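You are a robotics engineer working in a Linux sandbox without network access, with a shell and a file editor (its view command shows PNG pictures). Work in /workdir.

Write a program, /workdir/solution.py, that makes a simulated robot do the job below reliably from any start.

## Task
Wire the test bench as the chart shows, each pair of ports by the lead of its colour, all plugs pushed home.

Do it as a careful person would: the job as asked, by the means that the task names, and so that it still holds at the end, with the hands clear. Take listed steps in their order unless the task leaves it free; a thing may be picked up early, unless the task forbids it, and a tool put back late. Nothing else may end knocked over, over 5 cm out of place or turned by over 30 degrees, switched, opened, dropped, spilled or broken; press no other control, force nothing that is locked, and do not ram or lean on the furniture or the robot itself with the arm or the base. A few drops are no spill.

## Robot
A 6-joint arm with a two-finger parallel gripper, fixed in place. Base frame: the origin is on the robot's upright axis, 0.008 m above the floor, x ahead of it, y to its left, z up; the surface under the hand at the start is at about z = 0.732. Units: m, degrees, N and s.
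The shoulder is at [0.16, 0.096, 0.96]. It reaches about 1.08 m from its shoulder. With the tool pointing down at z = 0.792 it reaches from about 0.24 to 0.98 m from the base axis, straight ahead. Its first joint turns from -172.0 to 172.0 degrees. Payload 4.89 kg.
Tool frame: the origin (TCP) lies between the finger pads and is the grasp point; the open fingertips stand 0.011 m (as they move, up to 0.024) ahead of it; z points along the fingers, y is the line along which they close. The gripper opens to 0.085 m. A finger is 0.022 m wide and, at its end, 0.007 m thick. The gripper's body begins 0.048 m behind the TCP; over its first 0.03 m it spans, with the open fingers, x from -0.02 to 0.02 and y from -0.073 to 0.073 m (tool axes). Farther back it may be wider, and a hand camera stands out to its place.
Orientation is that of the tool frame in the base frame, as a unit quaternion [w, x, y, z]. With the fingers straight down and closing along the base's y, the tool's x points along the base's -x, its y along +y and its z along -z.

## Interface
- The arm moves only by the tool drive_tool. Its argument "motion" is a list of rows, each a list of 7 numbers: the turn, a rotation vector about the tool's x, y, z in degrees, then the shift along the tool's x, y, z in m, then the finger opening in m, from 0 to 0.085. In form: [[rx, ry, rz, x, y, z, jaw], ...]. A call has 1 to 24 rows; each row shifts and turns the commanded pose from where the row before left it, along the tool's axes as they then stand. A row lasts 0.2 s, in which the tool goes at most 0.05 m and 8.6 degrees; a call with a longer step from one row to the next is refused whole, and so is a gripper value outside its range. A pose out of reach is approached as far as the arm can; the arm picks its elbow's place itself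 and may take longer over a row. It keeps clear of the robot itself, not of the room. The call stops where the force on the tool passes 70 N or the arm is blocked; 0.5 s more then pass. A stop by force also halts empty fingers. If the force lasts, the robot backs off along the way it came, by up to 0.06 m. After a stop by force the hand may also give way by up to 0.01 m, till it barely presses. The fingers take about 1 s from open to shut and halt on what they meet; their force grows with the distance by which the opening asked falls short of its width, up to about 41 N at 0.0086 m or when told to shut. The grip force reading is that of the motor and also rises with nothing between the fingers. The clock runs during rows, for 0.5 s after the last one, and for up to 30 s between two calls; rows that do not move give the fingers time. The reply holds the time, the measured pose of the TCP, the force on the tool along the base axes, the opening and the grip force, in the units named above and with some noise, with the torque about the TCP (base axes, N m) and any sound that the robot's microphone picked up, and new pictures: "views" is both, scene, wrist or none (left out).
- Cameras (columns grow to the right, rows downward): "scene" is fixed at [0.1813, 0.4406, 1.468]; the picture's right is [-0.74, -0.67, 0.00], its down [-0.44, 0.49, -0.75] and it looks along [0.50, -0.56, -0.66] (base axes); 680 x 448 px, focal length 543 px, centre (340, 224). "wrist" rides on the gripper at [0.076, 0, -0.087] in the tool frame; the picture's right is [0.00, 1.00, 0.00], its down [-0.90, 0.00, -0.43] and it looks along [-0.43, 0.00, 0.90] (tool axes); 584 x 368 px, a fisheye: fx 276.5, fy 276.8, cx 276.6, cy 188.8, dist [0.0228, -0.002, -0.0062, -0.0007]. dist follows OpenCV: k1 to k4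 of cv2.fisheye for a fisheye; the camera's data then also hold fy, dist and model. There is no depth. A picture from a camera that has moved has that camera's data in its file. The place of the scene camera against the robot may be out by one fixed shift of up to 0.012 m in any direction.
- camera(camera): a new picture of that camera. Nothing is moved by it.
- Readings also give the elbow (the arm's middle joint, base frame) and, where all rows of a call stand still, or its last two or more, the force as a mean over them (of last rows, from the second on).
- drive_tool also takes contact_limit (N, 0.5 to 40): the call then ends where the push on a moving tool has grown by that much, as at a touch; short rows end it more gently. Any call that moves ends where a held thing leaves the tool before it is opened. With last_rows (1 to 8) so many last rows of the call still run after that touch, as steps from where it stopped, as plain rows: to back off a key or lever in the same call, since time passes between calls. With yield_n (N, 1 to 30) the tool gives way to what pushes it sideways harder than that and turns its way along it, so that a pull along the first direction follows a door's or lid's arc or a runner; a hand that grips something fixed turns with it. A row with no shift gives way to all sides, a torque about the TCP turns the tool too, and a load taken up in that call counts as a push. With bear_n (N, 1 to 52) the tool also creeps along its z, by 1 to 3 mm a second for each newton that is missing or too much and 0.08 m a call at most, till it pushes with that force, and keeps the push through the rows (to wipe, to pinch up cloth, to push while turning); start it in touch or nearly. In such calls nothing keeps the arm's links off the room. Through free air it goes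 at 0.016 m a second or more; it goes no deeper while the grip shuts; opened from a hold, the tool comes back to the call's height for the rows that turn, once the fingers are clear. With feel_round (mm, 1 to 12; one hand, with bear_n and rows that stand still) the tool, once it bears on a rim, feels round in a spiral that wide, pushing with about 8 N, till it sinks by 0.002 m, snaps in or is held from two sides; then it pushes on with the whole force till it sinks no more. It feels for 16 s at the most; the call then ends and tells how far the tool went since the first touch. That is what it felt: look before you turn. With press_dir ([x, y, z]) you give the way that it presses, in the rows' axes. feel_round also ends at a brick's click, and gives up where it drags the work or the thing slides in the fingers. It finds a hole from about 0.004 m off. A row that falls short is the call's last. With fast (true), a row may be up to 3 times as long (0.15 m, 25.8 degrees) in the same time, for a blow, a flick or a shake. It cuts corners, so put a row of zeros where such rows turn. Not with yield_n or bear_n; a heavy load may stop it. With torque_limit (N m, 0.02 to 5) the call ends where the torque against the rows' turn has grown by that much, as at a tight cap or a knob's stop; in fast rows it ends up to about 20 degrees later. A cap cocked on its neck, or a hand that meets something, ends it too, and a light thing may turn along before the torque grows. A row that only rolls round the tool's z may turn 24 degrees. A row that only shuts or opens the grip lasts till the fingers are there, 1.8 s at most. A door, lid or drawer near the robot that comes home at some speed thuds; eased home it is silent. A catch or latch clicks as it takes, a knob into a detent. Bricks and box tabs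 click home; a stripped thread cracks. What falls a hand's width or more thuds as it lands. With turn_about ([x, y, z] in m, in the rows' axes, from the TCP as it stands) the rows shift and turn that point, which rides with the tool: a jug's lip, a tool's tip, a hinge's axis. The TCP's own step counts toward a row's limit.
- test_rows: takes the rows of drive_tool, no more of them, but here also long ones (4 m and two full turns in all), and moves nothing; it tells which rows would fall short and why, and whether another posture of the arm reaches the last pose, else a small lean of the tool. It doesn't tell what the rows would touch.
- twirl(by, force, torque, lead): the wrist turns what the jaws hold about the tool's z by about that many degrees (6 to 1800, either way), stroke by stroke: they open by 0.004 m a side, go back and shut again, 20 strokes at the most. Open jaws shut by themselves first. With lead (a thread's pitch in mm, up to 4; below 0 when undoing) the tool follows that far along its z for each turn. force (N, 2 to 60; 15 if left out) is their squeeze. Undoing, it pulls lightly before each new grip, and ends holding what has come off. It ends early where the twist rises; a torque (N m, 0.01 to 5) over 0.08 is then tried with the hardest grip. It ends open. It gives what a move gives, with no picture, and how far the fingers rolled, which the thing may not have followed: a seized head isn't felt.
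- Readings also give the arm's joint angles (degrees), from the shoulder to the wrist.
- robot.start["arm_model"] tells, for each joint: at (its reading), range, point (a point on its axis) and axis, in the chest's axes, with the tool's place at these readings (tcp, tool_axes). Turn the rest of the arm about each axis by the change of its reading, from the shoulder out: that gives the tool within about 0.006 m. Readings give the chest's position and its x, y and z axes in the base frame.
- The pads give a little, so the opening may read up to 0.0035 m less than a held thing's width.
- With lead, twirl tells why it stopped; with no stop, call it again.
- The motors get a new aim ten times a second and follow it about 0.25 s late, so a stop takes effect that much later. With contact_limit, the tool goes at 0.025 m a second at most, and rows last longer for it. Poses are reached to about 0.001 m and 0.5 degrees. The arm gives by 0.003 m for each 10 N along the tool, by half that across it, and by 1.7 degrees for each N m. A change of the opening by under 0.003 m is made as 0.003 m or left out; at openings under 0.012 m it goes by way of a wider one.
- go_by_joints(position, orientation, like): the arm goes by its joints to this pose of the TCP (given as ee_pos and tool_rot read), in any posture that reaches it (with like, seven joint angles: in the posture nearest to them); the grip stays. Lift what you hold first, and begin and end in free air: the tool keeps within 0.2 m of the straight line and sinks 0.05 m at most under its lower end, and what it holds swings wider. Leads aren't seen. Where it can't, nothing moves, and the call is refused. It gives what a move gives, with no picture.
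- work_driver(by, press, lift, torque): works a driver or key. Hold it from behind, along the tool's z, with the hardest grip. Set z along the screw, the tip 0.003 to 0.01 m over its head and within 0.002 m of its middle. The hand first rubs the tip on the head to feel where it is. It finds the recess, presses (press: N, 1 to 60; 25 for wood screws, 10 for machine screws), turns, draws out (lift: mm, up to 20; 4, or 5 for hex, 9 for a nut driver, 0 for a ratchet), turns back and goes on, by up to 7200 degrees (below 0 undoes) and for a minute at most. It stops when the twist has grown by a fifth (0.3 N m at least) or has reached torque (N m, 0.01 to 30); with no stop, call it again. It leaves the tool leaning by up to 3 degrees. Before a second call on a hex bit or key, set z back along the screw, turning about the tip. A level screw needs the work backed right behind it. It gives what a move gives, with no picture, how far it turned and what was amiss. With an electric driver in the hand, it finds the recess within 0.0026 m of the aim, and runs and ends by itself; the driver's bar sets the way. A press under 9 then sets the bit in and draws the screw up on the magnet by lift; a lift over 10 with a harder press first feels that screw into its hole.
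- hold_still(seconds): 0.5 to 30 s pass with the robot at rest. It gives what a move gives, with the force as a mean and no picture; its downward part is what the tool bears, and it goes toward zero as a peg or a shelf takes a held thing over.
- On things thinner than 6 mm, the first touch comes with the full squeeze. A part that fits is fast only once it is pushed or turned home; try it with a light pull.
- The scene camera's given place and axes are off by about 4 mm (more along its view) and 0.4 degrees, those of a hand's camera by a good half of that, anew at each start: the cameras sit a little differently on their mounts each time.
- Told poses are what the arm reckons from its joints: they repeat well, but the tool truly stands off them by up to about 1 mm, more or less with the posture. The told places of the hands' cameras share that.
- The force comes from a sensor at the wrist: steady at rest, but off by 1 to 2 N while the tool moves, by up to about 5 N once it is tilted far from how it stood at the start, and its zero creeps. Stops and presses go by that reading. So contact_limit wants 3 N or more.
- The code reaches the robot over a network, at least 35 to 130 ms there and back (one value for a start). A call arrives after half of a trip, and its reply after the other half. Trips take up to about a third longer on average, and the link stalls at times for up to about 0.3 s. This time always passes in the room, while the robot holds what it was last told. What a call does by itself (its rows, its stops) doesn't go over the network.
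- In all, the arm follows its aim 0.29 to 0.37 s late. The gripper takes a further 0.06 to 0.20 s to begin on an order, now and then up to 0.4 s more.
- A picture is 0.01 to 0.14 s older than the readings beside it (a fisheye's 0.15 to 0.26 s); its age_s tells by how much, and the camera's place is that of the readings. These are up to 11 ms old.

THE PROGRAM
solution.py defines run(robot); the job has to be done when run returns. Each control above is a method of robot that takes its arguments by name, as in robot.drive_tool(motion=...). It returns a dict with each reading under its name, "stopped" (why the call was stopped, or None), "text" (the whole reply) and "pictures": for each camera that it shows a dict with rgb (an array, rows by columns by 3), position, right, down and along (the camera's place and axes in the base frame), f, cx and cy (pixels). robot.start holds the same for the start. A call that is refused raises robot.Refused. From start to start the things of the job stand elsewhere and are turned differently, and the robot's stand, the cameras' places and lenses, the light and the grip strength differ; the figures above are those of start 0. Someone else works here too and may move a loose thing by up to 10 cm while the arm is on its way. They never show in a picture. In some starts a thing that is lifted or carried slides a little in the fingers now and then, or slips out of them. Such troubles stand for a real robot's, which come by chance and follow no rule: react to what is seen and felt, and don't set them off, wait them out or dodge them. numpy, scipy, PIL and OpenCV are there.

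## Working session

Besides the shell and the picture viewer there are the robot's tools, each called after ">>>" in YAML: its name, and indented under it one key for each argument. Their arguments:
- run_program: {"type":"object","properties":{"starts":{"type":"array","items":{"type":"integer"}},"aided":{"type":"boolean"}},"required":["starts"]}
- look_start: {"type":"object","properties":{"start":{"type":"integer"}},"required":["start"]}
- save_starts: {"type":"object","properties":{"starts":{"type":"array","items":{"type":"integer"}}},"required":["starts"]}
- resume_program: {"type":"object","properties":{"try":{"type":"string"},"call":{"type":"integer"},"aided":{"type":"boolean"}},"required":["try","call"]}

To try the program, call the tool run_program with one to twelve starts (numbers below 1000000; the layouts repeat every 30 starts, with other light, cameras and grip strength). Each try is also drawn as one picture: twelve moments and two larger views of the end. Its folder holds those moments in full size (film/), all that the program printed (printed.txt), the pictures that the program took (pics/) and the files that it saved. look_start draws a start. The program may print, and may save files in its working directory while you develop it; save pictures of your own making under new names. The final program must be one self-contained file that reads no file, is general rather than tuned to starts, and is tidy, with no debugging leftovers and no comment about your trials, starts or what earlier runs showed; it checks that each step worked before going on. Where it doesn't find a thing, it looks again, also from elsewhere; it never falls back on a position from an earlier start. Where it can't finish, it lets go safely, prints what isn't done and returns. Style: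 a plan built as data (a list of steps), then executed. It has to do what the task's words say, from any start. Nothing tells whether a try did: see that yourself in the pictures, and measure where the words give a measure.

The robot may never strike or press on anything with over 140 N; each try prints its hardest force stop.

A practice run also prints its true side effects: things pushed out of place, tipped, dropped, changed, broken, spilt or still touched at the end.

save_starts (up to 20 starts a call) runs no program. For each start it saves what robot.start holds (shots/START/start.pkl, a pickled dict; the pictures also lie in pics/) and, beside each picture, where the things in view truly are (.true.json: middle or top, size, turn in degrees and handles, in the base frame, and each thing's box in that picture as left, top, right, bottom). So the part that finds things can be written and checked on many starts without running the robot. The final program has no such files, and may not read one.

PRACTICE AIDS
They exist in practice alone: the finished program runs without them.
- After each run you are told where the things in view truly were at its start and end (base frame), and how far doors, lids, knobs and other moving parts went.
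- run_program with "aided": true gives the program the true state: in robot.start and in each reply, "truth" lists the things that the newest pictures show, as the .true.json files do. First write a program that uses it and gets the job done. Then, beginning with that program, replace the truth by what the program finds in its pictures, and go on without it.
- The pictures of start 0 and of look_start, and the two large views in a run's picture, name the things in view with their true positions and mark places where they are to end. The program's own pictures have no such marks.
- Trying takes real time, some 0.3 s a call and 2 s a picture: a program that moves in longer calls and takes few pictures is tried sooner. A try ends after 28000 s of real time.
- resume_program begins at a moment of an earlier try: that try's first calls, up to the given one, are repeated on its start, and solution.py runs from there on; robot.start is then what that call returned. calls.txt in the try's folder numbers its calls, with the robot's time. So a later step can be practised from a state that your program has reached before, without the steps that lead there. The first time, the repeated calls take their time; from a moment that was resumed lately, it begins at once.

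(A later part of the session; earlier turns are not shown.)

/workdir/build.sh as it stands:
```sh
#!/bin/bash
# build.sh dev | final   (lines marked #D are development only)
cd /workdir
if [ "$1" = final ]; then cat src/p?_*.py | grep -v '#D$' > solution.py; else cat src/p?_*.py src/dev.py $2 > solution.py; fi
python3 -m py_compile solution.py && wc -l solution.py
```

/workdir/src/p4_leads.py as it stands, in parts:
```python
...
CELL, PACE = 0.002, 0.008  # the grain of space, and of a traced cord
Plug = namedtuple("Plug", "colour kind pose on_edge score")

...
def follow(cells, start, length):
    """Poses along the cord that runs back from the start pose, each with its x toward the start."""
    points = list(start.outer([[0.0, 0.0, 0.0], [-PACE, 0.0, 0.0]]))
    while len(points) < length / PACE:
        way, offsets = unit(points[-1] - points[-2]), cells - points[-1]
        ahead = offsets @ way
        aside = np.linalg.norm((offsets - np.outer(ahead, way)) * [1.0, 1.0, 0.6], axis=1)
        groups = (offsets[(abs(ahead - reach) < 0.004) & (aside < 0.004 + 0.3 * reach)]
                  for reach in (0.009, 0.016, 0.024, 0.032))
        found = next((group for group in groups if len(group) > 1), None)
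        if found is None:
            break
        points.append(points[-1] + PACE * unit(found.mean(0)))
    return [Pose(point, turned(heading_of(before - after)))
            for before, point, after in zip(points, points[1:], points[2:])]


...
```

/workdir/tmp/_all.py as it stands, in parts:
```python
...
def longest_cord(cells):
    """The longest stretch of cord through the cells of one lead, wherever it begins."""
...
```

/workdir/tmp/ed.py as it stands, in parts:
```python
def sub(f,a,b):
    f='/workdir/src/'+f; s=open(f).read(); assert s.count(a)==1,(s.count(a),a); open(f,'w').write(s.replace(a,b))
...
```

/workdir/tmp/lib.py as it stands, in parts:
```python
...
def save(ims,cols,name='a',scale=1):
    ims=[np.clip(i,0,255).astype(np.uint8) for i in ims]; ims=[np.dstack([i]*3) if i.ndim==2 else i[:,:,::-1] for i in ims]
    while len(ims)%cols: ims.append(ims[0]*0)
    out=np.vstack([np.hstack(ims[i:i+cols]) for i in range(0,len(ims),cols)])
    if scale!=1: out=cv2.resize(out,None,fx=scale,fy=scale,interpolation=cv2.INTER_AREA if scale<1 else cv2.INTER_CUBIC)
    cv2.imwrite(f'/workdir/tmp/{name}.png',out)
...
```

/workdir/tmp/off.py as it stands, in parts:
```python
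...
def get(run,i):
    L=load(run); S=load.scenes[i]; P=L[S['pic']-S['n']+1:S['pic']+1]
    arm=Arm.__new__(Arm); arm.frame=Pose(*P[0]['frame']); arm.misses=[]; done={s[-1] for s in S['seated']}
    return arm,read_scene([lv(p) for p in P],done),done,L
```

```bash
cd /workdir; sed -n 301,560p src/p6_job.py; cat src/dev.py; cat tmp/t1.py tmp/off.py tmp/ed.py
```

```text
    """The tool's pose with the plug before the port, given its pose with the plug home."""
    return home.shifted(-(SHAPES[PORTS[port].kind].pin + knobs_at(port) + 0.01) * AHEAD)


# ---------------------------------------------------------------- the job

# The order of work: the lead, the lane where it is laid out, and its ports.  While one plug is carried
# to the port farther off, the other one waits on bare table, beside the leads that are already in.
ORDER = [
    ("white", -0.32), ("green", -0.475), ("blue", -0.16),
    ("red", -0.066), ("black", 0.06), ("yellow", 0.10),
]
FIRST = ORDER[0][0]
PARKING_LANES = np.linspace(0.15, -0.52, 6)
PARKED, LAID_OUT = -0.245, -0.065  # the x of a lead's plugs
PATIENCE = 10  # how many steps may fail for one lead

Step = namedtuple("Step", "action colour place", defaults=(None, None))


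def ports_of(colour):
    return [port for port in WIRING if WIRING[port] == colour]


def other_port(port):
    return next(other for other in ports_of(WIRING[port]) if other != port)


def worked_before(colour, lane):
    """Whether another lead is wired in front of a parking lane before the turn of this one comes."""
    earlier = ORDER[:list(dict(ORDER)).index(colour)]
    places = [y for _, y in earlier] + [PORTS[port].y for other, _ in earlier for port in ports_of(other)]
    return any(abs(y - lane) < 0.1 for y in places)


def shortfall(arm, lane):
    """By how much the part of a parking lane that the arm reaches is too short for a lead."""
    return max(hindmost(arm, lane) + 0.02 + FOLDED - PARKED, 0.0)


def parking_x(arm, colour, lane):
    """A lead may jut far out of a short lane only where it is in no other's way."""
    return PARKED + min(shortfall(arm, lane), 0.025 if worked_before(colour, lane) else LAID_OUT - PARKED)


class Job:
    """The actions that the steps of the plan name; each tells whether it worked."""

    def __init__(self, arm):
        self.arm = arm
        self.wired = {}  # the ports that have their plugs, each with the count of pops when it was pushed home
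        self.lanes = {}  # where each loose lead was last put
        self.setbacks = 0  # how many steps in a row have failed

    def survey(self, rows=(FRONT_LOOKS, BACK_LOOKS), lane=None):
        return survey(self.arm, self.wired, rows, lane, VANTAGES[self.setbacks % len(VANTAGES)])

    def look_for(self, colour, row):
        """Surveys the lane where the lead was put, and the whole table if its plugs aren't seen there."""
        if colour in self.lanes and not self.setbacks:
            scene = self.survey([row], self.lanes[colour])
            if sum(plug.colour == colour for plug in scene.plugs + scene.seated) == 2:
                return scene
        return self.survey()

    def parking_options(self, scene, colour, place):
        """The cost of laying the lead that lies about that place in each lane."""
        hold, others = middle_hold(self.arm, scene, colour), scene.cells[scene.colours != colour]
        if not hold:
            return
        awkward = hold.grip.cost / 2 + 3 * burden(scene, colour) + 10 * place[0] + 1.5 * (colour == FIRST)
        for lane in PARKING_LANES:
            taken = ramp(abs(others[:, 1] - lane), 0.07, 0.04) * ramp(others[:, 0], PARKED + 0.04, PARKED - 0.06)
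            cramped = shortfall(self.arm, lane) * (40 if worked_before(colour, lane) else -10)
            yield awkward + taken.sum() / 60 + 2 * abs(lane - place[1]) + cramped, colour, lane

    def clear_front(self, *_):
        """Lays the leads side by side away from the devices, the uppermost first, so that none gets tangled."""
        tries = Counter()
        while True:
            scene = self.survey()
            lines = {colour: [pose.p for course in courses(scene, colour) for pose in course.poses]
                     for colour in COLOURS}
            places = {colour: np.mean(line, 0) for colour, line in lines.items() if line and tries[colour] < 3}
            left = {colour for colour, place in places.items()
                    if colour not in self.lanes or place[0] > parking_x(self.arm, colour, self.lanes[colour]) - 0.04}
            options = [option for colour in left for option in self.parking_options(scene, colour, places[colour])]
            if left == {FIRST} or not options:
                return all(lines.values())
            _, colour, lane = min(options)
            tries[colour] += 1
            if move_lead(self.arm, scene, colour, parking_x(self.arm, colour, lane), lane):
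                self.lanes[colour] = lane

    def lay_out(self, colour, lane):
        """Lays a loose lead before the devices, and once more if it had to be taken far from its middle."""
        for _ in range(2):
            scene = self.look_for(colour, BACK_LOOKS)
            self.lanes.pop(colour, None)
            hold = move_lead(self.arm, scene, colour, LAID_OUT, lane)
            if not hold:
                return False
            if hold.offset < 0.025:
                break
        self.lanes[colour] = lane
        return True

    def plug_in(self, colour, port):
        """Takes the plug on the port's side of the lead and pushes it home; failing that, puts it back."""
        arm, kind, scene = self.arm, PORTS[port].kind, self.look_for(colour, FRONT_LOOKS)
        note('STEP', colour, port, 1.0, 'try', 1, 'plugs', len(scene.plugs), 12 - len(scene.seated))  #D
        plugs = [plug for plug in scene.plugs if (plug.colour, plug.kind) == (colour, kind)]
        if not plugs:
            if plug_in_port(scene.views, colour, port):
                self.wired[port] = None
            return port in self.wired
        side = PORTS[port].y - PORTS[other_port(port)].y
        scene, plug = inspect(arm, scene, max(plugs, key=lambda plug: side * plug.pose.p[1]))
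        grip = plug and plugging_grip(arm, scene, plug, port)
        if grip: note('grip', grip.cost, 'tilt', np.degrees(np.arccos(-grip.tool.R[2, 2])), plug.pose.inner(grip.tool.outer([-.011, 0, .0242])) * 1000, grip.jaw * 1000, 'z', plug.pose.p[2] * 1000, pitch_of(plug.pose))  #D
        if not (grip and take(arm, grip, colour, plug)):
            return False
        taken_at, home = arm.pose, home_pose(arm.pose, plug, port)
        before = before_port(home, port)
        if draw_out(arm, scene, plug) and carry(arm, before, grip.width):
            if insert(arm, home, SHAPES[kind].pin):
                return self.leave_seated(port, "snap" in arm.sounds or shove(arm, port))
            arm.move(arm.aim.shifted((before.p[0] - arm.aim.p[0]) * AHEAD), step=0.003)
        else: note('CARRY', arm.reply['stopped'], arm.opening * 1000, arm.force, arm.pose.p * 1000); snap(arm, 'snag')  #D
        if holds(arm, grip.width):
            carry(arm, taken_at.shifted([min(LAID_OUT - 0.02 - taken_at.p[0], 0.0), 0.0, 0.012]), grip.width)
            set_down(arm)
        else:
            let_go(arm, 0.016)
        return False

    def leave_seated(self, port, home):
        """Lets go of the plug in a port; one that isn't home is then taken out again."""
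        self.wired[port] = self.arm.pops
        let_go(self.arm, 0.005, back=knobs_at(port) + 0.002)
        if not home:
            self.unplug(WIRING[port], port)
        return home

    def take_seated(self, port):
        """Takes hold of the plug in a port and returns it; None if it isn't there or can't be taken."""
        scene = self.survey([FRONT_LOOKS], PORTS[port].y)
        plug = plug_in_port(scene.views, WIRING[port], port)
        if not plug:
            note('EMPTY', port)  #D
            self.wired.pop(port, None)
            return None
        grip = plugging_grip(self.arm, scene, plug, port)
        note('press', port, grip and grip.cost, plug.score, plug.pose.p[0] * 1000, heading_of(plug.pose.R[:, 0]))  #D
        return plug if grip and take(self.arm, grip, plug.colour, plug) else None

    def press_home(self, _, port):
        """Sets the plug in a port straight and presses it to its stop once more, as other leads may have tugged it."""
        arm, plug = self.arm, self.take_seated(port)
        if not plug:
            return False
        home, idle = home_pose(arm.pose, plug, port), arm.force
        arm.sounds = ""  #D
        if abs(heading_of(plug.pose.R[:, 0])) > 1:
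            arm.move(home.shifted(plug.pose.p[0] * AHEAD), step=0.001)
        push(arm, idle, home.p[0] + 0.002, FIRM)
        ease_off(arm)
        return self.leave_seated(port, self.wired.get(port) == arm.pops or shove(arm, port))

    def all_in(self, *_):
        """Whether no plug was heard coming out since any of them was pushed home."""
        return all(pops == self.arm.pops for pops in self.wired.values())

    def unplug(self, colour, port):
        """Pulls the plug out of a port, if it is in, and draws its lead away from the devices."""
        arm, plug = self.arm, port in self.wired and self.take_seated(port)
        self.lanes.pop(colour, None)
        if plug:
            note('UNPLUG')  #D
            arm.move(before_port(arm.aim, port), step=0.002)
            del self.wired[port]
            carry(arm, Pose([-0.2, dict(ORDER)[colour], arm.aim.p[2]], arm.aim.R), SHAPES[plug.kind].width)
            set_down(arm)
        return port not in self.wired


def wiring_steps(colour, lane):
    ports = sorted(ports_of(colour), key=lambda port: -abs(PORTS[port].y - lane))
    return [Step(Job.lay_out, colour, lane)] + [Step(Job.plug_in, colour, port) for port in ports]


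def pressing_steps():
    return [Step(Job.press_home, WIRING[port], port) for port in PORTS if port in WIRING] + [Step(Job.all_in)]


def make_plan():
    plan = [Step(Job.clear_front)]
    for colour, lane in ORDER:
        plan += wiring_steps(colour, lane)
    return plan + pressing_steps()


def remedy(job, step, failures):
    """The steps to take after a step has failed that many times."""
    if step.action is Job.clear_front:
        return [step] if failures < len(VANTAGES) else []
    if step.action is Job.all_in:
        return pressing_steps() if failures < 3 else []
    if step.action is Job.press_home and step.place not in job.wired:
        return [step._replace(action=Job.plug_in)]
    if step.action is Job.plug_in and failures % 2 == 0:
        lane = dict(ORDER)[step.colour] + (0.0, 0.015, -0.015)[failures // 2 % 3]
        return [Step(Job.unplug, step.colour, other_port(step.place))] + wiring_steps(step.colour, lane)
    return [step]


def execute(job, plan):
    steps, failures, troubles = list(plan), Counter(), Counter()
    while steps:
        step = steps.pop(0)
        if troubles[step.colour] >= PATIENCE or step.action is Job.plug_in and step.place in job.wired:
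            continue
        if step.action(job, step.colour, step.place):
            job.setbacks = 0
            continue
        job.setbacks += 1
        failures[step] += 1
        troubles[step.colour] += 1
        note('FAIL', step.action.__name__, failures[step])  #D
        if sum(failures.values()) > 12: raise GiveUp("dev limit")  #D
        steps[:0] = remedy(job, step, failures[step])


def run(robot):
    arm = Arm(robot)
    job = Job(arm)
    try:
        arm.swings = [arm.free_swing(side) for side in (-1, 1)]
        note('swings', arm.swings)  #D
        find_bench(arm)
        execute(job, make_plan())
        arm.move(arm.aim.shifted([-0.08, 0.0, 0.06]))
    except (GiveUp, robot.Refused) as reason:
        print("Stopped:", reason)
        if arm.opening > arm.jaw + 0.001:
            with suppress(GiveUp, robot.Refused):
                set_down(arm)
    for port, colour in WIRING.items():
        if port not in job.wired:
            print(f"Not done: the {colour} lead isn't in {port}.")
        elif job.wired[port] != arm.pops:
            print(f"Not done: the {colour} plug in {port} may have come loose.")


# ---- development only
import pickle, time, traceback
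LOG = []; SCENES = []; NOTES = open('notes.txt', 'w'); SPY = []
class Spy:
    def __init__(s, robot):
        s._r = robot; s.start = robot.start; s.Refused = robot.Refused; s.n = 0; s.last = robot.start; SPY[:] = [s]
    def __getattr__(s, name):
        f = getattr(s._r, name)
        def call(**kw):
            r = f(**kw); s.n += name != 'camera'
            if 'ee_pos' in r: s.last = r
            if r.get('heard') and r['heard'] != 'snap': note('HEARD', r['heard'])
            if r.get('stopped') and 'contact_limit' not in kw: note('STOPPED', r['stopped'])
            for c, pic in (r.get('pictures') or {}).items():
                d = dict(pic); d.update(tag=TAG[0], call=s.n, truth=r.get('truth'), ee_pos=s.last['ee_pos'], tool_rot=s.last['tool_rot'], jaw=s.last['grip_width'], t=s.last['t'])
                if ARM: d.update(frame=(ARM[0].frame.p, ARM[0].frame.R), mount=(ARM[0].mount.p, ARM[0].mount.R))
                d['sum'] = int(np.asarray(d.pop('rgb'), np.int64).sum())
                LOG.append(d)
            return r
        return call
def note(*a):
    def f(x):
        if isinstance(x, np.ndarray): return '[' + ' '.join('%.1f' % v for v in x.ravel()) + ']'
        return '%.2f' % x if isinstance(x, (float, np.floating)) else str(x)
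    NOTES.write('c%d p%d ' % (SPY[0].n, len(LOG) - 1) + ' '.join(map(f, a)) + '\n'); NOTES.flush()
def snap(arm, tag):
    TAG[0] = tag; arm.robot.camera(camera='wrist')
KEPT = []
def keep_scene(scene, pending, seated):
    KEPT[:] = [scene]
    SCENES.append(dict(pic=len(LOG) - 1, n=len(scene.views), cells=scene.cells.astype(np.float16), colours=np.array([(COLOURS + ['']).index(c) for c in scene.colours], np.int8),
                       plugs=[(p.colour, p.kind, p.pose.p, p.pose.R, p.on_edge, p.score) for p in scene.plugs + scene.seated], pending=[tuple(s) for s in pending], seated=[tuple(s) for s in seated]))
    pickle.dump((LOG, SCENES), open('log.pkl', 'wb'))
    note('scene', len(SCENES) - 1, 'views', len(scene.views), 't', int(SPY[0].last['t']))
def note_plug(tag, arm, p):
    s = SHAPES[p.kind]; c = p.pose.outer((s.pin - s.length) / 2 * AHEAD); fr = arm.frame; e = ''
    T = [t for d in LOG[-2:] for t in d['truth'] or [] if t['name'] == p.colour + ' plug']
    if T:
        t = min(T, key=lambda t: np.linalg.norm(fr.inner(t['centre']) - c))
        e = np.r_[(c - fr.inner(t['centre'])) @ p.pose.R * 1000, (heading_of((fr @ p.pose).R[:, 0]) - t['yaw']) % 180 - 90, t.get('tilt', 90) - 90]
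    note(tag, p.colour, p.kind, 'EDGE' * p.on_edge, p.score, p.pose.p * 1000, 'hd', int(heading_of(p.pose.R[:, 0])), 'pitch', -np.degrees(np.arcsin(p.pose.R[2, 0])), 'err', e)
TAG = ['']; ARM = []
_init = Arm.__init__
def _init2(s, robot):
    _init(s, robot); ARM[:] = [s]
Arm.__init__ = _init2
_run = run
def run(robot):
    t0 = time.time()
    try:
        _run(Spy(robot))
    except Exception:
        note('CRASH', traceback.format_exc()); print(traceback.format_exc()[-400:])
    finally:
        pickle.dump((LOG, SCENES), open('log.pkl', 'wb'))
        note('END real %.0f s' % (time.time() - t0), 'sim', SPY[0].last['t'])
from off import *
for run,i in (('016_start47',6),('016_start47',7),('013_start21',29),('016_start40',0),('016_start46',0),('016_start48',0)):
    arm,s,done,L=get(run,i); arm.swings=[-109,120]; t=time.time()
    print(run,i,[(c,[(len(k.poses)*8,int(min(k.offsets)*1000)) for k in courses(s,c)]) for c in ('white','yellow')], 'shut',np.percentile([p['jaw'] for p in L if p['tag']=='survey'],[50,99,100])*1000)
    if i==0:
        j=Job(arm); print([round(j.parked_at(l)*1000) for l in PARKING_LANES])
        for c in COLOURS[1::2]:
            pl=np.mean([p.p for k in courses(s,c) for p in k.poses],0); print('  ',c,round(burden(s,c),1),[round(o[0],1) for o in j.parking_options(s,c,pl)])
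    print('  t',time.time()-t)
print(longest_cord(np.zeros((0,3))),longest_cord(np.zeros((1,3))))
from lib import *
def lv(p): return LeadView(View(p).placed(Pose(*p['frame']),Pose(*p['mount'])),p['jaw'])
def get(run,i):
    L=load(run); S=load.scenes[i]; P=L[S['pic']-S['n']+1:S['pic']+1]
    arm=Arm.__new__(Arm); arm.frame=Pose(*P[0]['frame']); arm.misses=[]; done={s[-1] for s in S['seated']}
    return arm,read_scene([lv(p) for p in P],done),done,L
def sub(f,a,b):
    f='/workdir/src/'+f; s=open(f).read(); assert s.count(a)==1,(s.count(a),a); open(f,'w').write(s.replace(a,b))
def cut(f,a,b,new):
    f='/workdir/src/'+f; s=open(f).read(); assert s.count(a)==1,(s.count(a),a); i=s.index(a); j=s.index(b,i+1) if b else len(s); open(f,'w').write(s[:i]+new+s[j:])
```

```bash
cd /workdir/tmp; cat > e1.py <<'EOF'
from ed import *
sub('p4_leads.py','''        groups = (offsets[(abs(ahead - reach) < 0.004) & (aside < 0.004 + 0.3 * reach)]
                  for reach in (0.009, 0.016, 0.024, 0.032))
''','''        groups = (offsets[(abs(ahead - reach) < 0.004) & (aside < 0.004 + bend * reach)]
                  for bend, reach in product((0.3, 0.65), (0.009, 0.016, 0.024, 0.032)))
''')
EOF
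python3 e1.py; sed -i 's/j.parked_at(l)/parking_x(arm,"yellow",l)/' t1.py; cat lib.py; cat t2.py; timeout 560 python3 t1.py
```

```text
import pickle,glob,sys,time
src=''.join(open(f).read() for f in sorted(glob.glob('/workdir/src/p?_*.py')))
open('/workdir/tmp/_all.py','w').write(src)
exec(compile(src,'/workdir/tmp/_all.py','exec'))
np.set_printoptions(suppress=True,linewidth=200)
def load(run): return pickle.load(open(glob.glob(f'/workdir/runs/{run}')[0]+'/log.pkl','rb'))
def save(ims,cols,name='a',scale=1):
    ims=[np.clip(i,0,255).astype(np.uint8) for i in ims]; ims=[np.dstack([i]*3) if i.ndim==2 else i[:,:,::-1] for i in ims]
    while len(ims)%cols: ims.append(ims[0]*0)
    out=np.vstack([np.hstack(ims[i:i+cols]) for i in range(0,len(ims),cols)])
    if scale!=1: out=cv2.resize(out,None,fx=scale,fy=scale,interpolation=cv2.INTER_AREA if scale<1 else cv2.INTER_CUBIC)
    cv2.imwrite(f'/workdir/tmp/{name}.png',out)
class Lazy(dict):
    def __missing__(s,k):
        assert k=='rgb'; im=cv2.imread(s['file'])[:,:,::-1]; assert int(im.astype(np.int64).sum())==s['sum']; return im
def load(run):
    d=sorted(glob.glob(f'/workdir/runs/{run}'))[0]; L=pickle.load(open(d+'/log.pkl','rb'))
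    if not isinstance(L,tuple): return L
    F=sorted([f for f in glob.glob(d+'/pics/*.png') if not f.split('/')[-1].startswith('000_')],key=lambda f:int(f.split('/')[-1].split('_')[0]))
    load.scenes=L[1]
    return [Lazy(p,file=f) for p,f in zip(L[0],F)]
def note(*a): print(*[np.round(x,2) if isinstance(x,(float,np.ndarray)) else x for x in a])
from off import *
arm,s,done,L=get('016_start47',7); C=s.cells[s.colours=='white']; print(len(longest_cord(C))*8)
im=np.zeros((300,900,3),np.uint8); px=lambda P:np.rint(np.c_[(-.02-P[:,0])*3000,(-.35-P[:,1])*3000]).astype(np.int32)
for q,z in zip(px(C),C[:,2]): cv2.circle(im,tuple(map(int,q)),2,(int(min(z*20000,255)),200,200),-1)
cv2.polylines(im,[px(np.array([p.p for p in longest_cord(C)]))],False,(255,0,0),1); save([im],1)
print((np.array([p.p[2] for p in longest_cord(C)])*1000).round())
016_start47 6 [('white', [(488, 4)]), ('yellow', [(344, 1), (344, 1)])] shut [0. 0. 0.]
  t 0.5901901721954346
016_start47 7 [('white', [(488, 4)]), ('yellow', [(344, 1), (344, 1)])] shut [0. 0. 0.]
  t 0.49599480628967285
013_start21 29 [('white', [(432, 0)]), ('yellow', [(488, 4)])] shut [0. 0. 0.]
  t 0.5282464027404785
016_start40 0 [('white', [(336, 1)]), ('yellow', [(344, 1), (344, 1)])] shut [0. 0. 0.]
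[-245, -245, -245, -245, -220, -220]
   black 1.0 [np.float64(1.5), np.float64(2.2), np.float64(6.0), np.float64(3.3), np.float64(9.9), np.float64(8.4)]
   white 0.0 [np.float64(0.2), np.float64(0.9), np.float64(7.8), np.float64(0.2), np.float64(-1.2), np.float64(-2.1)]
   green 0.0 [np.float64(-0.8), np.float64(-0.1), np.float64(6.8), np.float64(-0.4), np.float64(6.8), np.float64(-2.9)]
  t 0.9885866641998291
016_start46 0 [('white', [(344, 1), (344, 1)]), ('yellow', [(344, 1), (344, 1)])] shut [0. 0. 0.]
[-245, -245, -220, -220, -220, -245]
   black 1.0 [np.float64(2.1), np.float64(4.9), np.float64(5.9), np.float64(5.9), np.float64(3.1), np.float64(3.8)]
   white 0.0 [np.float64(1.7), np.float64(5.3), np.float64(1.8), np.float64(-1.0), np.float64(-0.3), np.float64(2.4)]
   green 0.0 [np.float64(0.0), np.float64(3.7), np.float64(-1.3), np.float64(3.6), np.float64(0.8), np.float64(1.5)]
  t 1.1373343467712402
016_start48 0 [('white', [(344, 1), (344, 1)]), ('yellow', [(344, 1), (344, 1)])] shut [0. 0. 0.]
[-245, -220, -220, -220, -245, -245]
   black 0.0 [np.float64(-0.8), np.float64(5.8), np.float64(1.7), np.float64(0.7), np.float64(1.8), np.float64(5.7)]
   white 0.0 [np.float64(1.2), np.float64(4.5), np.float64(-0.5), np.float64(0.9), np.float64(-0.4), np.float64(6.9)]
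   green 0.0 [np.float64(-0.1), np.float64(3.3), np.float64(-1.7), np.float64(1.5), np.float64(2.0), np.float64(6.0)]
  t 1.047764778137207
[] []
```

```bash
cd /workdir/tmp; cat > e1.py <<'EOF'
from ed import *
sub('p4_leads.py','''        groups = (offsets[(abs(ahead - reach) < 0.004) & (aside < 0.004 + bend * reach)]
                  for bend, reach in product((0.3, 0.65), (0.009, 0.016, 0.024, 0.032)))
''','''        groups = (offsets[(abs(ahead - reach) < 0.004) & (aside < width)] for reach, width in ONWARD)
''')
sub('p4_leads.py','''Plug = namedtuple(''','''# Where a cord is looked for next: how far ahead, and how far aside at the most.
ONWARD = [(0.009, 0.0067), (0.016, 0.0088), (0.024, 0.0112), (0.032, 0.0136), (0.02, 0.018)]
Plug = namedtuple(''')
EOF
python3 e1.py; timeout 560 python3 t1.py | grep _start
```

```text
016_start47 6 [('white', [(488, 4)]), ('yellow', [(344, 1), (344, 1)])] shut [0. 0. 0.]
016_start47 7 [('white', [(488, 4)]), ('yellow', [(344, 1), (344, 1)])] shut [0. 0. 0.]
013_start21 29 [('white', [(432, 0)]), ('yellow', [(488, 4)])] shut [0. 0. 0.]
016_start40 0 [('white', [(336, 1)]), ('yellow', [(344, 1), (344, 1)])] shut [0. 0. 0.]
016_start46 0 [('white', [(344, 1), (344, 1)]), ('yellow', [(344, 1), (344, 1)])] shut [0. 0. 0.]
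016_start48 0 [('white', [(344, 1), (344, 1)]), ('yellow', [(344, 1), (344, 1)])] shut [0. 0. 0.]
```

```bash
cd /workdir/tmp; cat > t2.py <<'EOF'
from off import *
ims=[]
for run,i,c in (('016_start47',7,'white'),('013_start21',29,'yellow')):
    arm,s,done,L=get(run,i); C=s.cells[s.colours==c]; T=np.array([p.p for p in longest_cord(C)]); m=T.mean(0)
    im=np.zeros((330,900,3),np.uint8); px=lambda P:np.rint(np.c_[450+(m[0]-P[:,0])*3000,165+(m[1]-P[:,1])*3000]).astype(np.int32)
    for q,z in zip(px(C),C[:,2]): cv2.circle(im,tuple(map(int,q)),2,(int(min(z*20000,255)),200,200),-1)
    cv2.polylines(im,[px(T)],False,(255,0,0),1); cv2.circle(im,tuple(map(int,px(T)[0])),6,(255,255,0),1); ims.append(im)
    print([(p.colour,p.kind) for p in s.plugs if p.colour==c], done)
save(ims,1)
EOF
python3 t2.py
```

```text
[] set()
[] {'HUB 3', 'SUPPLY -', 'HUB 1', 'SUPPLY +', 'HUB 4', 'BOOT BOX -', 'BOOT BOX +', 'PHONE B', 'PHONE A', 'PHONE C'}
```

View /workdir/tmp/a.png

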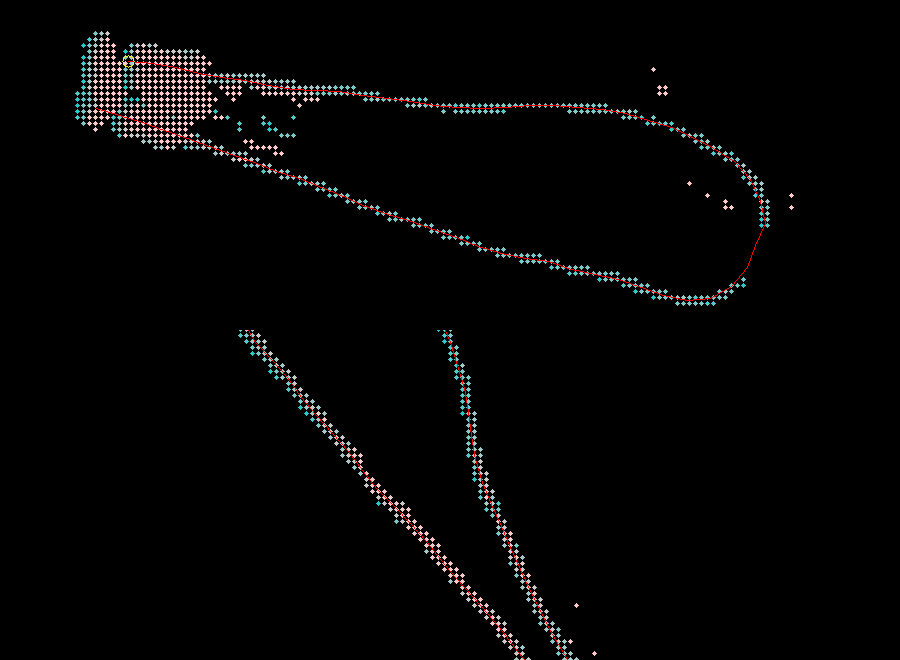

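```bash
cd /workdir; ./build.sh dev; df -h /workdir | tail -1; free -g | head -2
```

```text
1595 solution.py
/dev/vda        252G  8.6G   73G  11% /
               total        used        free      shared  buff/cache   available
Mem:               3           0           3           0           0           3
```

>>> run_program:
  starts: [40,46,53,55,56,57,58,59]
  aided: true

```text
start 40: the program ran to its end; ended at 2887 s after 1290 calls; force stops 0; side effects: none; picture: runs/019_start40/film.png
truly, at the start (base frame, m): red test lead middle [0.521, -0.464, 0.752]; red plug middle [0.632, -0.532, 0.755], turned -133.0 degrees; red plug middle [0.596, -0.57, 0.755], turned -133.0 degrees; yellow test lead middle [0.396, -0.505, 0.753]; yellow plug middle [0.513, -0.551, 0.755], turned -118.0 degrees; yellow plug middle [0.495, -0.58, 0.755], turned -118.0 degrees; black test lead middle [0.334, -0.527, 0.752]; black plug middle [0.413, -0.63, 0.755], turned -153.0 degrees; black plug middle [0.367, -0.653, 0.755], turned -154.0 degrees; green test lead middle [0.225, -0.679, 0.751]; green plug middle [0.32, -0.759, 0.754], turned -137.0 degrees; green plug middle [0.281, -0.794, 0.753], turned -137.0 degrees; white test lead middle [0.118, -0.614, 0.752]; white plug middle [0.196, -0.714, 0.754], turned -154.0 degrees; white plug middle [0.149, -0.736, 0.753], turned -154.0 degrees; blue test lead middle [0.154, -0.776, 0.751]
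truly, at the end (base frame, m): red test lead middle [0.436, -0.578, 0.765]; red plug middle [0.536, -0.659, 0.783], turned -143.0 degrees; red plug middle [0.487, -0.696, 0.783], turned -143.0 degrees; yellow test lead middle [0.548, -0.495, 0.766]; yellow plug middle [0.656, -0.567, 0.783], turned -144.0 degrees; yellow plug middle [0.592, -0.614, 0.783], turned -144.0 degrees; black test lead middle [0.437, -0.579, 0.768]; black plug middle [0.565, -0.638, 0.783], turned -144.0 degrees; black plug middle [0.459, -0.717, 0.783], turned -144.0 degrees; green test lead middle [0.174, -0.79, 0.767]; green plug middle [0.328, -0.811, 0.783], turned -143.0 degrees; green plug middle [0.145, -0.947, 0.783], turned -144.0 degrees; white test lead middle [0.239, -0.728, 0.764]; white plug middle [0.354, -0.791, 0.783], turned -143.0 degrees; white plug middle [0.263, -0.859, 0.783], turned -143.0 degrees; blue test lead middle [0.236, -0.751, 0.771]

start 46: the program ran to its end; ended at 3459 s after 1695 calls; force stops 0; side effects: none; picture: runs/019_start46/film.png
truly, at the start (base frame, m): red test lead middle [0.516, 0.414, 0.746]; red plug middle [0.638, 0.369, 0.749], turned -122.0 degrees; red plug middle [0.611, 0.325, 0.749], turned -122.0 degrees; yellow test lead middle [0.491, 0.246, 0.746]; yellow plug middle [0.617, 0.256, 0.749], turned -95.0 degrees; yellow plug middle [0.61, 0.205, 0.749], turned -97.0 degrees; black test lead middle [0.496, 0.16, 0.746]; black plug middle [0.626, 0.136, 0.749], turned -113.0 degrees; black plug middle [0.603, 0.089, 0.749], turned -113.0 degrees; green test lead middle [0.561, 0.101, 0.747]; green plug middle [0.685, 0.082, 0.748], turned -110.0 degrees; green plug middle [0.668, 0.033, 0.748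], turned -110.0 degrees; white test lead middle [0.566, -0.071, 0.746]; white plug middle [0.69, -0.099, 0.748], turned -115.0 degrees; white plug middle [0.668, -0.146, 0.748], turned -115.0 degrees; blue test lead middle [0.5, -0.322, 0.746]
truly, at the end (base frame, m): red test lead middle [0.588, 0.164, 0.76]; red plug middle [0.71, 0.212, 0.778], turned -87.0 degrees; red plug middle [0.713, 0.151, 0.778], turned -87.0 degrees; yellow test lead middle [0.58, 0.313, 0.76]; yellow plug middle [0.7, 0.362, 0.778], turned -87.0 degrees; yellow plug middle [0.704, 0.284, 0.778], turned -87.0 degrees; black test lead middle [0.589, 0.173, 0.762]; black plug middle [0.709, 0.248, 0.778], turned -87.0 degrees; black plug middle [0.715, 0.115, 0.778], turned -87.0 degrees; green test lead middle [0.617, -0.164, 0.762]; green plug middle [0.721, -0.045, 0.778], turned -86.0 degrees; green plug middle [0.732, -0.274, 0.778], turned -87.0 degrees; white test lead middle [0.602, -0.074, 0.759]; white plug middle [0.719, -0.013, 0.778], turned -87.0 degrees; white plug middle [0.725, -0.126, 0.778], turned -87.0 degrees; blue test lead middle [0.617, -0.08, 0.766]

start 53: the program ran to its end; ended at 2632 s after 1207 calls; force stops 0; side effects: none; picture: runs/019_start53/film.png
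truly, at the start (base frame, m): red test lead middle [0.61, 0.275, 0.751]; red plug middle [0.739, 0.289, 0.754], turned -95.0 degrees; red plug middle [0.735, 0.237, 0.754], turned -95.0 degrees; yellow test lead middle [0.61, 0.176, 0.751]; yellow plug middle [0.737, 0.183, 0.754], turned -99.0 degrees; yellow plug middle [0.729, 0.132, 0.754], turned -99.0 degrees; black test lead middle [0.59, 0.103, 0.751]; black plug middle [0.718, 0.081, 0.754], turned -112.0 degrees; black plug middle [0.699, 0.033, 0.754], turned -112.0 degrees; green test lead middle [0.613, -0.108, 0.751]; green plug middle [0.724, -0.048, 0.753], turned -74.0 degrees; green plug middle [0.738, -0.098, 0.752], turned -74.0 degrees; white test lead middle [0.7, -0.254, 0.751]; white plug middle [0.793, -0.172, 0.753], turned -58.0 degrees; white plug middle [0.82, -0.214, 0.752], turned -64.0 degrees; blue test lead middle [0.711, -0.318, 0.752]
truly, at the end (base frame, m): red test lead middle [0.696, 0.104, 0.765]; red plug middle [0.813, 0.16, 0.782], turned -80.0 degrees; red plug middle [0.823, 0.099, 0.782], turned -80.0 degrees; yellow test lead middle [0.672, 0.245, 0.765]; yellow plug middle [0.785, 0.308, 0.782], turned -80.0 degrees; yellow plug middle [0.798, 0.23, 0.782], turned -80.0 degrees; black test lead middle [0.697, 0.107, 0.767]; black plug middle [0.807, 0.195, 0.782], turned -80.0 degrees; black plug middle [0.829, 0.064, 0.782], turned -80.0 degrees; green test lead middle [0.765, -0.225, 0.766]; green plug middle [0.854, -0.094, 0.782], turned -80.0 degrees; green plug middle [0.892, -0.32, 0.782], turned -80.0 degrees; white test lead middle [0.741, -0.146, 0.764]; white plug middle [0.848, -0.063, 0.782], turned -80.0 degrees; white plug middle [0.867, -0.174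, 0.782], turned -80.0 degrees; blue test lead middle [0.754, -0.14, 0.77]

start 55: the program ran to its end; ended at 2674 s after 1225 calls; force stops 0; side effects: none; picture: runs/019_start55/film.png
truly, at the start (base frame, m): red test lead middle [0.616, 0.15, 0.75]; red plug middle [0.744, 0.137, 0.752], turned -108.0 degrees; red plug middle [0.731, 0.09, 0.752], turned -111.0 degrees; yellow test lead middle [0.683, 0.104, 0.749]; yellow plug middle [0.797, 0.044, 0.752], turned -132.0 degrees; yellow plug middle [0.762, 0.006, 0.752], turned -127.0 degrees; black test lead middle [0.624, -0.051, 0.749]; black plug middle [0.753, -0.065, 0.752], turned -108.0 degrees; black plug middle [0.737, -0.114, 0.752], turned -108.0 degrees; green test lead middle [0.596, -0.181, 0.749]; green plug middle [0.718, -0.202, 0.751], turned -109.0 degrees; green plug middle [0.701, -0.252, 0.751], turned -109.0 degrees; white test lead middle [0.506, -0.245, 0.749]; white plug middle [0.632, -0.232, 0.751], turned -97.0 degrees; white plug middle [0.626, -0.284, 0.751], turned -97.0 degrees; blue test lead middle [0.467, -0.354, 0.749]
truly, at the end (base frame, m): red test lead middle [0.693, -0.004, 0.763]; red plug middle [0.822, 0.011, 0.781], turned -101.0 degrees; red plug middle [0.811, -0.049, 0.781], turned -101.0 degrees; yellow test lead middle [0.719, 0.14, 0.763]; yellow plug middle [0.847, 0.16, 0.781], turned -101.0 degrees; yellow plug middle [0.832, 0.082, 0.781], turned -101.0 degrees; black test lead middle [0.695, 0.002, 0.765]; black plug middle [0.829, 0.046, 0.781], turned -101.0 degrees; black plug middle [0.804, -0.085, 0.781], turned -101.0 degrees; green test lead middle [0.645, -0.329, 0.765]; green plug middle [0.772, -0.241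, 0.781], turned -100.0 degrees; green plug middle [0.73, -0.466, 0.781], turned -101.0 degrees; white test lead middle [0.649, -0.248, 0.762]; white plug middle [0.778, -0.21, 0.781], turned -101.0 degrees; white plug middle [0.757, -0.321, 0.78], turned -101.0 degrees; blue test lead middle [0.663, -0.249, 0.769]

start 56: the program ran to its end; ended at 2872 s after 1248 calls; force stops 0; side effects: none; picture: runs/019_start56/film.png
truly, at the start (base frame, m): red test lead middle [0.599, 0.069, 0.74]; red plug middle [0.728, 0.079, 0.743], turned -97.0 degrees; red plug middle [0.722, 0.028, 0.743], turned -97.0 degrees; yellow test lead middle [0.607, -0.042, 0.74]; yellow plug middle [0.734, -0.046, 0.743], turned -103.0 degrees; yellow plug middle [0.72, -0.097, 0.743], turned -106.0 degrees; black test lead middle [0.519, -0.088, 0.74]; black plug middle [0.63, -0.139, 0.743], turned -125.0 degrees; black plug middle [0.624, -0.172, 0.743], turned -124.0 degrees; green test lead middle [0.462, -0.286, 0.742]; green plug middle [0.577, -0.22, 0.742], turned -68.0 degrees; green plug middle [0.581, -0.275, 0.744], turned -69.0 degrees; white test lead middle [0.55, -0.308, 0.74]; white plug middle [0.679, -0.295, 0.742], turned -96.0 degrees; white plug middle [0.665, -0.346, 0.742], turned -93.0 degrees; blue test lead middle [0.577, -0.406, 0.74]
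truly, at the end (base frame, m): red test lead middle [0.632, -0.087, 0.754]; red plug middle [0.76, -0.073, 0.772], turned -98.0 degrees; red plug middle [0.752, -0.134, 0.772], turned -99.0 degrees; yellow test lead middle [0.652, 0.051, 0.755]; yellow plug middle [0.779, 0.076, 0.772], turned -98.0 degrees; yellow plug middle [0.768, -0.002, 0.772], turned -98.0 degrees; black test lead middle [0.633, -0.088, 0.757]; black plug middle [0.766, -0.038, 0.772], turned -98.0 degrees; black plug middle [0.746, -0.169, 0.772], turned -98.0 degrees; green test lead middle [0.596, -0.424, 0.755]; green plug middle [0.72, -0.328, 0.772], turned -98.0 degrees; green plug middle [0.687, -0.554, 0.772], turned -98.0 degrees; white test lead middle [0.598, -0.335, 0.753]; white plug middle [0.725, -0.296, 0.772], turned -98.0 degrees; white plug middle [0.709, -0.408, 0.772], turned -98.0 degrees; blue test lead middle [0.612, -0.341, 0.759]

start 57: the program ran to its end; ended at 2704 s after 1188 calls; force stops 0; side effects: none; picture: runs/019_start57/film.png
truly, at the start (base frame, m): red test lead middle [0.646, 0.079, 0.745]; red plug middle [0.776, 0.075, 0.748], turned -103.0 degrees; red plug middle [0.764, 0.025, 0.748], turned -103.0 degrees; yellow test lead middle [0.626, -0.061, 0.746]; yellow plug middle [0.753, -0.037, 0.748], turned -87.0 degrees; yellow plug middle [0.745, -0.072, 0.748], turned -84.0 degrees; black test lead middle [0.605, -0.123, 0.745]; black plug middle [0.72, -0.175, 0.748], turned -125.0 degrees; black plug middle [0.711, -0.196, 0.748], turned -115.0 degrees; green test lead middle [0.61, -0.263, 0.745]; green plug middle [0.737, -0.261, 0.747], turned -101.0 degrees; green plug middle [0.726, -0.312, 0.746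], turned -101.0 degrees; white test lead middle [0.602, -0.425, 0.745]; white plug middle [0.709, -0.404, 0.747], turned -68.0 degrees; white plug middle [0.728, -0.452, 0.746], turned -68.0 degrees; blue test lead middle [0.412, -0.478, 0.745]
truly, at the end (base frame, m): red test lead middle [0.692, -0.088, 0.759]; red plug middle [0.821, -0.088, 0.776], turned -104.0 degrees; red plug middle [0.806, -0.147, 0.776], turned -104.0 degrees; yellow test lead middle [0.725, 0.046, 0.759]; yellow plug middle [0.854, 0.06, 0.776], turned -104.0 degrees; yellow plug middle [0.835, -0.017, 0.776], turned -104.0 degrees; black test lead middle [0.693, -0.09, 0.762]; black plug middle [0.829, -0.053, 0.776], turned -104.0 degrees; black plug middle [0.798, -0.182, 0.777], turned -104.0 degrees; green test lead middle [0.624, -0.421, 0.76]; green plug middle [0.758, -0.337, 0.776], turned -104.0 degrees; green plug middle [0.703, -0.559, 0.777], turned -104.0 degrees; white test lead middle [0.649, -0.305, 0.758]; white plug middle [0.765, -0.305, 0.776], turned -105.0 degrees; white plug middle [0.738, -0.415, 0.776], turned -104.0 degrees; blue test lead middle [0.648, -0.34, 0.763]

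start 58: the program ran to its end; ended at 2928 s after 1313 calls; force stops 0; side effects: none; picture: runs/019_start58/film.png
truly, at the start (base frame, m): red test lead middle [0.517, 0.278, 0.735]; red plug middle [0.617, 0.361, 0.737], turned -58.0 degrees; red plug middle [0.639, 0.318, 0.737], turned -62.0 degrees; yellow test lead middle [0.502, 0.226, 0.735]; yellow plug middle [0.619, 0.245, 0.738], turned -96.0 degrees; yellow plug middle [0.633, 0.204, 0.737], turned -90.0 degrees; black test lead middle [0.502, 0.107, 0.734]; black plug middle [0.624, 0.149, 0.737], turned -83.0 degrees; black plug middle [0.631, 0.097, 0.737], turned -83.0 degrees; green test lead middle [0.553, 0.017, 0.734]; green plug middle [0.679, 0.024, 0.736], turned -99.0 degrees; green plug middle [0.671, -0.028, 0.736], turned -99.0 degrees; white test lead middle [0.461, -0.071, 0.734]; white plug middle [0.584, -0.101, 0.736], turned -116.0 degrees; white plug middle [0.561, -0.148, 0.736], turned -116.0 degrees; blue test lead middle [0.555, -0.189, 0.734]
truly, at the end (base frame, m): red test lead middle [0.583, 0.164, 0.748]; red plug middle [0.707, 0.204, 0.766], turned -89.0 degrees; red plug middle [0.709, 0.143, 0.766], turned -88.0 degrees; yellow test lead middle [0.579, 0.31, 0.749]; yellow plug middle [0.7, 0.355, 0.766], turned -88.0 degrees; yellow plug middle [0.702, 0.276, 0.766], turned -89.0 degrees; black test lead middle [0.585, 0.168, 0.75]; black plug middle [0.706, 0.24, 0.766], turned -88.0 degrees; black plug middle [0.71, 0.107, 0.766], turned -89.0 degrees; green test lead middle [0.606, -0.17, 0.749]; green plug middle [0.712, -0.053, 0.766], turned -88.0 degrees; green plug middle [0.718, -0.282, 0.766], turned -89.0 degrees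; white test lead middle [0.593, -0.08, 0.746]; white plug middle [0.711, -0.021, 0.765], turned -89.0 degrees; white plug middle [0.714, -0.134, 0.766], turned -88.0 degrees; blue test lead middle [0.607, -0.086, 0.752]

start 59: the program ran to its end; ended at 2725 s after 1221 calls; force stops 0; side effects: none; picture: runs/019_start59/film.png
truly, at the start (base frame, m): red test lead middle [0.478, 0.316, 0.749]; red plug middle [0.599, 0.363, 0.752], turned -80.0 degrees; red plug middle [0.608, 0.312, 0.752], turned -80.0 degrees; yellow test lead middle [0.507, 0.223, 0.749]; yellow plug middle [0.624, 0.272, 0.752], turned -79.0 degrees; yellow plug middle [0.634, 0.221, 0.752], turned -79.0 degrees; black test lead middle [0.494, 0.091, 0.749]; black plug middle [0.591, 0.176, 0.752], turned -60.0 degrees; black plug middle [0.617, 0.131, 0.752], turned -60.0 degrees; green test lead middle [0.613, -0.015, 0.748]; green plug middle [0.69, 0.084, 0.751], turned -49.0 degrees; green plug middle [0.725, 0.045, 0.75], turned -52.0 degrees; white test lead middle [0.572, -0.132, 0.748]; white plug middle [0.682, -0.072, 0.751], turned -71.0 degrees; white plug middle [0.696, -0.115, 0.75], turned -77.0 degrees; blue test lead middle [0.567, -0.23, 0.748]
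truly, at the end (base frame, m): red test lead middle [0.593, 0.203, 0.762]; red plug middle [0.707, 0.263, 0.78], turned -77.0 degrees; red plug middle [0.721, 0.204, 0.78], turned -76.0 degrees; yellow test lead middle [0.56, 0.339, 0.763]; yellow plug middle [0.668, 0.409, 0.78], turned -76.0 degrees; yellow plug middle [0.687, 0.333, 0.78], turned -77.0 degrees; black test lead middle [0.595, 0.202, 0.765]; black plug middle [0.698, 0.298, 0.78], turned -76.0 degrees; black plug middle [0.729, 0.169, 0.78], turned -76.0 degrees; green test lead middle [0.685, -0.124, 0.764]; green plug middle [0.764, 0.013, 0.78], turned -76.0 degrees; green plug middle [0.818, -0.21, 0.78], turned -77.0 degrees; white test lead middle [0.654, -0.042, 0.761]; white plug middle [0.757, 0.044, 0.78], turned -76.0 degrees; white plug middle [0.783, -0.066, 0.78], turned -76.0 degrees; blue test lead middle [0.669, -0.041, 0.768]
```

```bash
cd /workdir; python3 tmp/summ.py '019_*' | cut -c1-150
```

```text
== 019_start40 12 rounds 12 ok 26 pressed real 3097 s sim 2887.30 maxF [20]
  s2 p85 park yellow 0.69 6 to -245 -252 DOWN3  
== 019_start46 15 rounds 13 ok 27 pressed real 3485 s sim 3458.70 maxF [21]
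  s2 p85 park green 0.81 9 to -159 -118 DOWN2  
  s25 p343 yel/TV 0.99(-58,148,5) h12 p0 FAIL plug_in 1  
  s26 p369 yel/TV 0.98(-58,148,5) h11 p0 FAIL plug_in 2  
  s27 p377 press SUPPLY 12 V 0.23 0.96 0.00 0.00 w10.6 UNPLUG HEARD pop  
  s30 p416 yel/TV 0.99(-55,165,5) h15 p0 g1.6/t10/b3 w10.6 +0:2.0 +2:1.0 x0.8 F21 OK
  s33 p438 press SUPPLY - 0.35 0.58 0.00 0.00 w10.6 SHOVE SUPPLY - 5.70 [0.5 -1.1 x2.0 F50 
  s34 p446 press SUPPLY + 0.23 0.96 0.00 0.00 w10.6 SHOVE SUPPLY + 5.70 [0.7 -1.0 x2.1 F52 
  s35 p454 press BOOT BOX + 0.15 0.96 0.00 0.00 w10.6 SHOVE BOOT BOX + 5.70 [0.6 x2.3 F52 
  s36 p462 press BOOT BOX - 0.07 0.58 0.00 0.00 w10.6 SHOVE BOOT BOX - 5.70 [0.4 x2.5 F51 
  s37 p470 press HUB 1 0.07 0.96 0.00 0.00 w16.7 SHOVE HUB 1 6.10 [0.1 -0.9 x1.4 F51 
  s38 p478 press HUB 3 0.32 0.79 -1.50 0.00 w17.1 SHOVE HUB 3 6.10 [0.1 -0.4 x1.5 F53 
  s39 p485 press HUB 4 0.39 0.92 0.00 0.00 w16.7 SHOVE HUB 4 6.10 [0.3 -0.5 x1.3 F51 
  s40 p492 press PHONE A 0.07 0.73 0.00 0.00 w12.9 SHOVE PHONE A 6.10 [0.3 -0.4 x1.4 F51 
  s41 p499 press PHONE B 0.07 0.93 0.00 0.00 w12.9 SHOVE PHONE B 6.10 [-0.0 -0.3 x1.7 F52 
  s42 p505 press PHONE C 0.07 0.93 0.00 0.00 w12.9 SHOVE PHONE C 6.10 [-0.1 -0.2 x1.5 F52 
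== 019_start53 12 rounds 12 ok 24 pressed real 2716 s sim 2631.60 maxF [19]
  s11 p223 gre/PC 0.93(-70,-535,4) h-44 p-1 g0.1/t10/b3 w12.7 +0:1.2 +2:1.1 -2:1.0 x-0.0 F19 OK
== 019_start55 12 rounds 12 ok 24 pressed real 2781 s sim 2673.70 maxF [21, 20, 28]
  s21 p313 bla/S- 0.95(-69,107,4) h40 p0 g0.2/t26/b3 w10.6 +0:4.7 SHOVE SUPPLY - 5.70 [-1.0 -2.1 x1.4 F28 OK
== 019_start56 12 rounds 12 ok 26 pressed real 2905 s sim 2872.20 maxF [23]
  s10 p214 park green 1.25 14 to -65 -475 w0.0 FAIL lay_out 1  
== 019_start57 12 rounds 12 ok 24 pressed real 2822 s sim 2704.20 maxF [19]
== 019_start58 12 rounds 12 ok 26 pressed real 2981 s sim 2928.40 maxF [20, 19, 19]
  s14 p260 park blue 0.77 6 to -65 -160 w0.0 FAIL lay_out 1  
== 019_start59 12 rounds 12 ok 25 pressed real 2864 s sim 2725.50 maxF [21, 19]
```

```bash
cd /workdir; cp -r src tmp/src_019; grep -B6 -A8 'FAIL' runs/019_start56/notes.txt | cut -c1-140; echo; grep -B6 -A8 'FAIL' runs/019_start58/notes.txt | cut -c1-140; cat tmp/show.py; cat tmp/sc.py
```

```text
c393 p210   push [0.4 -374.3 57.3] [-22.6 1.1 0.7] snap
c394 p210   push [0.4 -374.3 57.3] [-25.5 0.7 1.2] snap
c403 p214 scene 10 views 4 t 1110
c403 p214 PARK green 1.25 14 to -65 -475
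c408 p215 down True [-0.7 -0.3 0.1] [0.2 -0.2 -0.3]
c409 p215 width 0.00
c413 p216 FAIL lay_out 1
c437 p240 scene 11 views 24 t 1192
c437 p240 PARK green 1.06 17 to -65 -475
c442 p241 down True [-0.7 0.3 -0.4] [-0.6 -0.2 -0.6]
c443 p241 width 3.60
c461 p246 scene 12 views 5 t 1267
c461 p246 STEP green HUB 4 1.00 try 1 plugs 3 10
c463 p248 seen green USB-A  0.96 [-97.6 -448.1 4.8] hd -17 pitch -2.39 err [1.2 -0.5 -0.1 -0.5 0.0]
c463 p248 grip 0.07 tilt 10.00 [-3.5 0.0 0.0] 28.00 z 4.50 0.00

c507 p256   push [-0.6 -522.4 56.6] [-15.4 -0.2 0.0] snap
c508 p256   push [-0.5 -522.4 56.6] [-19.1 0.5 2.5] snap
c517 p260 scene 14 views 4 t 1348
c517 p260 PARK blue 0.77 6 to -65 -160
c522 p261 down True [0.0 0.3 -0.2] [-0.1 -0.3 -0.9]
c523 p261 width 0.00
c527 p262 FAIL lay_out 1
c551 p286 scene 15 views 24 t 1429
c551 p286 PARK blue 0.61 9 to -65 -160
c556 p287 down True [-0.0 0.4 -0.3] [0.3 0.1 0.5]
c557 p287 width 3.60
c576 p292 scene 16 views 5 t 1506
c576 p292 STEP blue PHONE B 1.00 try 1 plugs 5 8
c578 p294 seen blue USB-C  0.93 [-83.3 -214.4 4.3] hd -8 pitch -0.76 err 
c578 p294 grip 0.07 tilt 10.00 [-3.5 -0.0 0.5] 24.00 z 4.00 0.00
from lib import *
# usage: show.py run idx,idx scale cols [crop x0,y0,x1,y1]
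L=load(sys.argv[1]); idx=[int(i) for i in sys.argv[2].split(',')]; sc=float(sys.argv[3]); ims=[]
for i in idx:
    im=L[i]['rgb']
    if len(sys.argv)>5:
        x0,y0,x1,y1=map(int,sys.argv[5].split(',')); im=im[y0:y1,x0:x1]
    im=cv2.resize(im,None,fx=sc,fy=sc,interpolation=cv2.INTER_CUBIC if sc>1 else cv2.INTER_AREA); cv2.putText(im,f"{i} {L[i]['tag']}",(5,15),0,.5,(255,0,0),1); ims.append(im)
save(ims,int(sys.argv[4]))
from lib import *
# sc.py run:i,j,k ... [cols=N]  top views of the logged scenes
RGB=[(230,200,0),(0,0,0),(220,30,30),(255,255,255),(30,80,230),(20,160,50),(150,90,40)]
def top(S,label,sc=460):
    im=np.full((int(.5*sc),int(.86*sc),3),130,np.uint8); cells=S['cells'].astype(float)
    def px(P): P=np.atleast_2d(P); return np.rint(np.c_[(.23-P[:,1])*sc,(.006-P[:,0])*sc]).astype(int)
    o=np.argsort(cells[:,2])
    for q,c,z in zip(px(cells[o]),S['colours'][o],cells[o,2]): im[max(q[1]-1,0):max(q[1]+1,0),max(q[0]-1,0):max(q[0]+1,0)]=RGB[c]
    for c,k,p,R,e,score in S['plugs']:
        s=SHAPES[k]; w=cross_section(k,e)[0]/2+.002
        cv2.polylines(im,[px(Pose(p,R).outer([[0,w,0],[s.pin,0,0],[0,-w,0],[-s.length,-w,0],[-s.length,w,0]]))],True,(0,255,255) if score>.8 else (255,0,255),1)
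    cv2.putText(im,label,(3,len(im)-5),0,.45,(0,255,255)); im[-1]=im[:,-1]=0
    return im
if __name__=='__main__':
    ims=[];cols=3
    for a in sys.argv[1:]:
        if a.startswith('cols='): cols=int(a[5:]); continue
        r,idx=a.split(':'); load(r)
        ims+=[top(load.scenes[int(i)],f'{r} s{i} p{load.scenes[int(i)]["pic"]}') for i in idx.split(',')]
    save(ims,cols)
```

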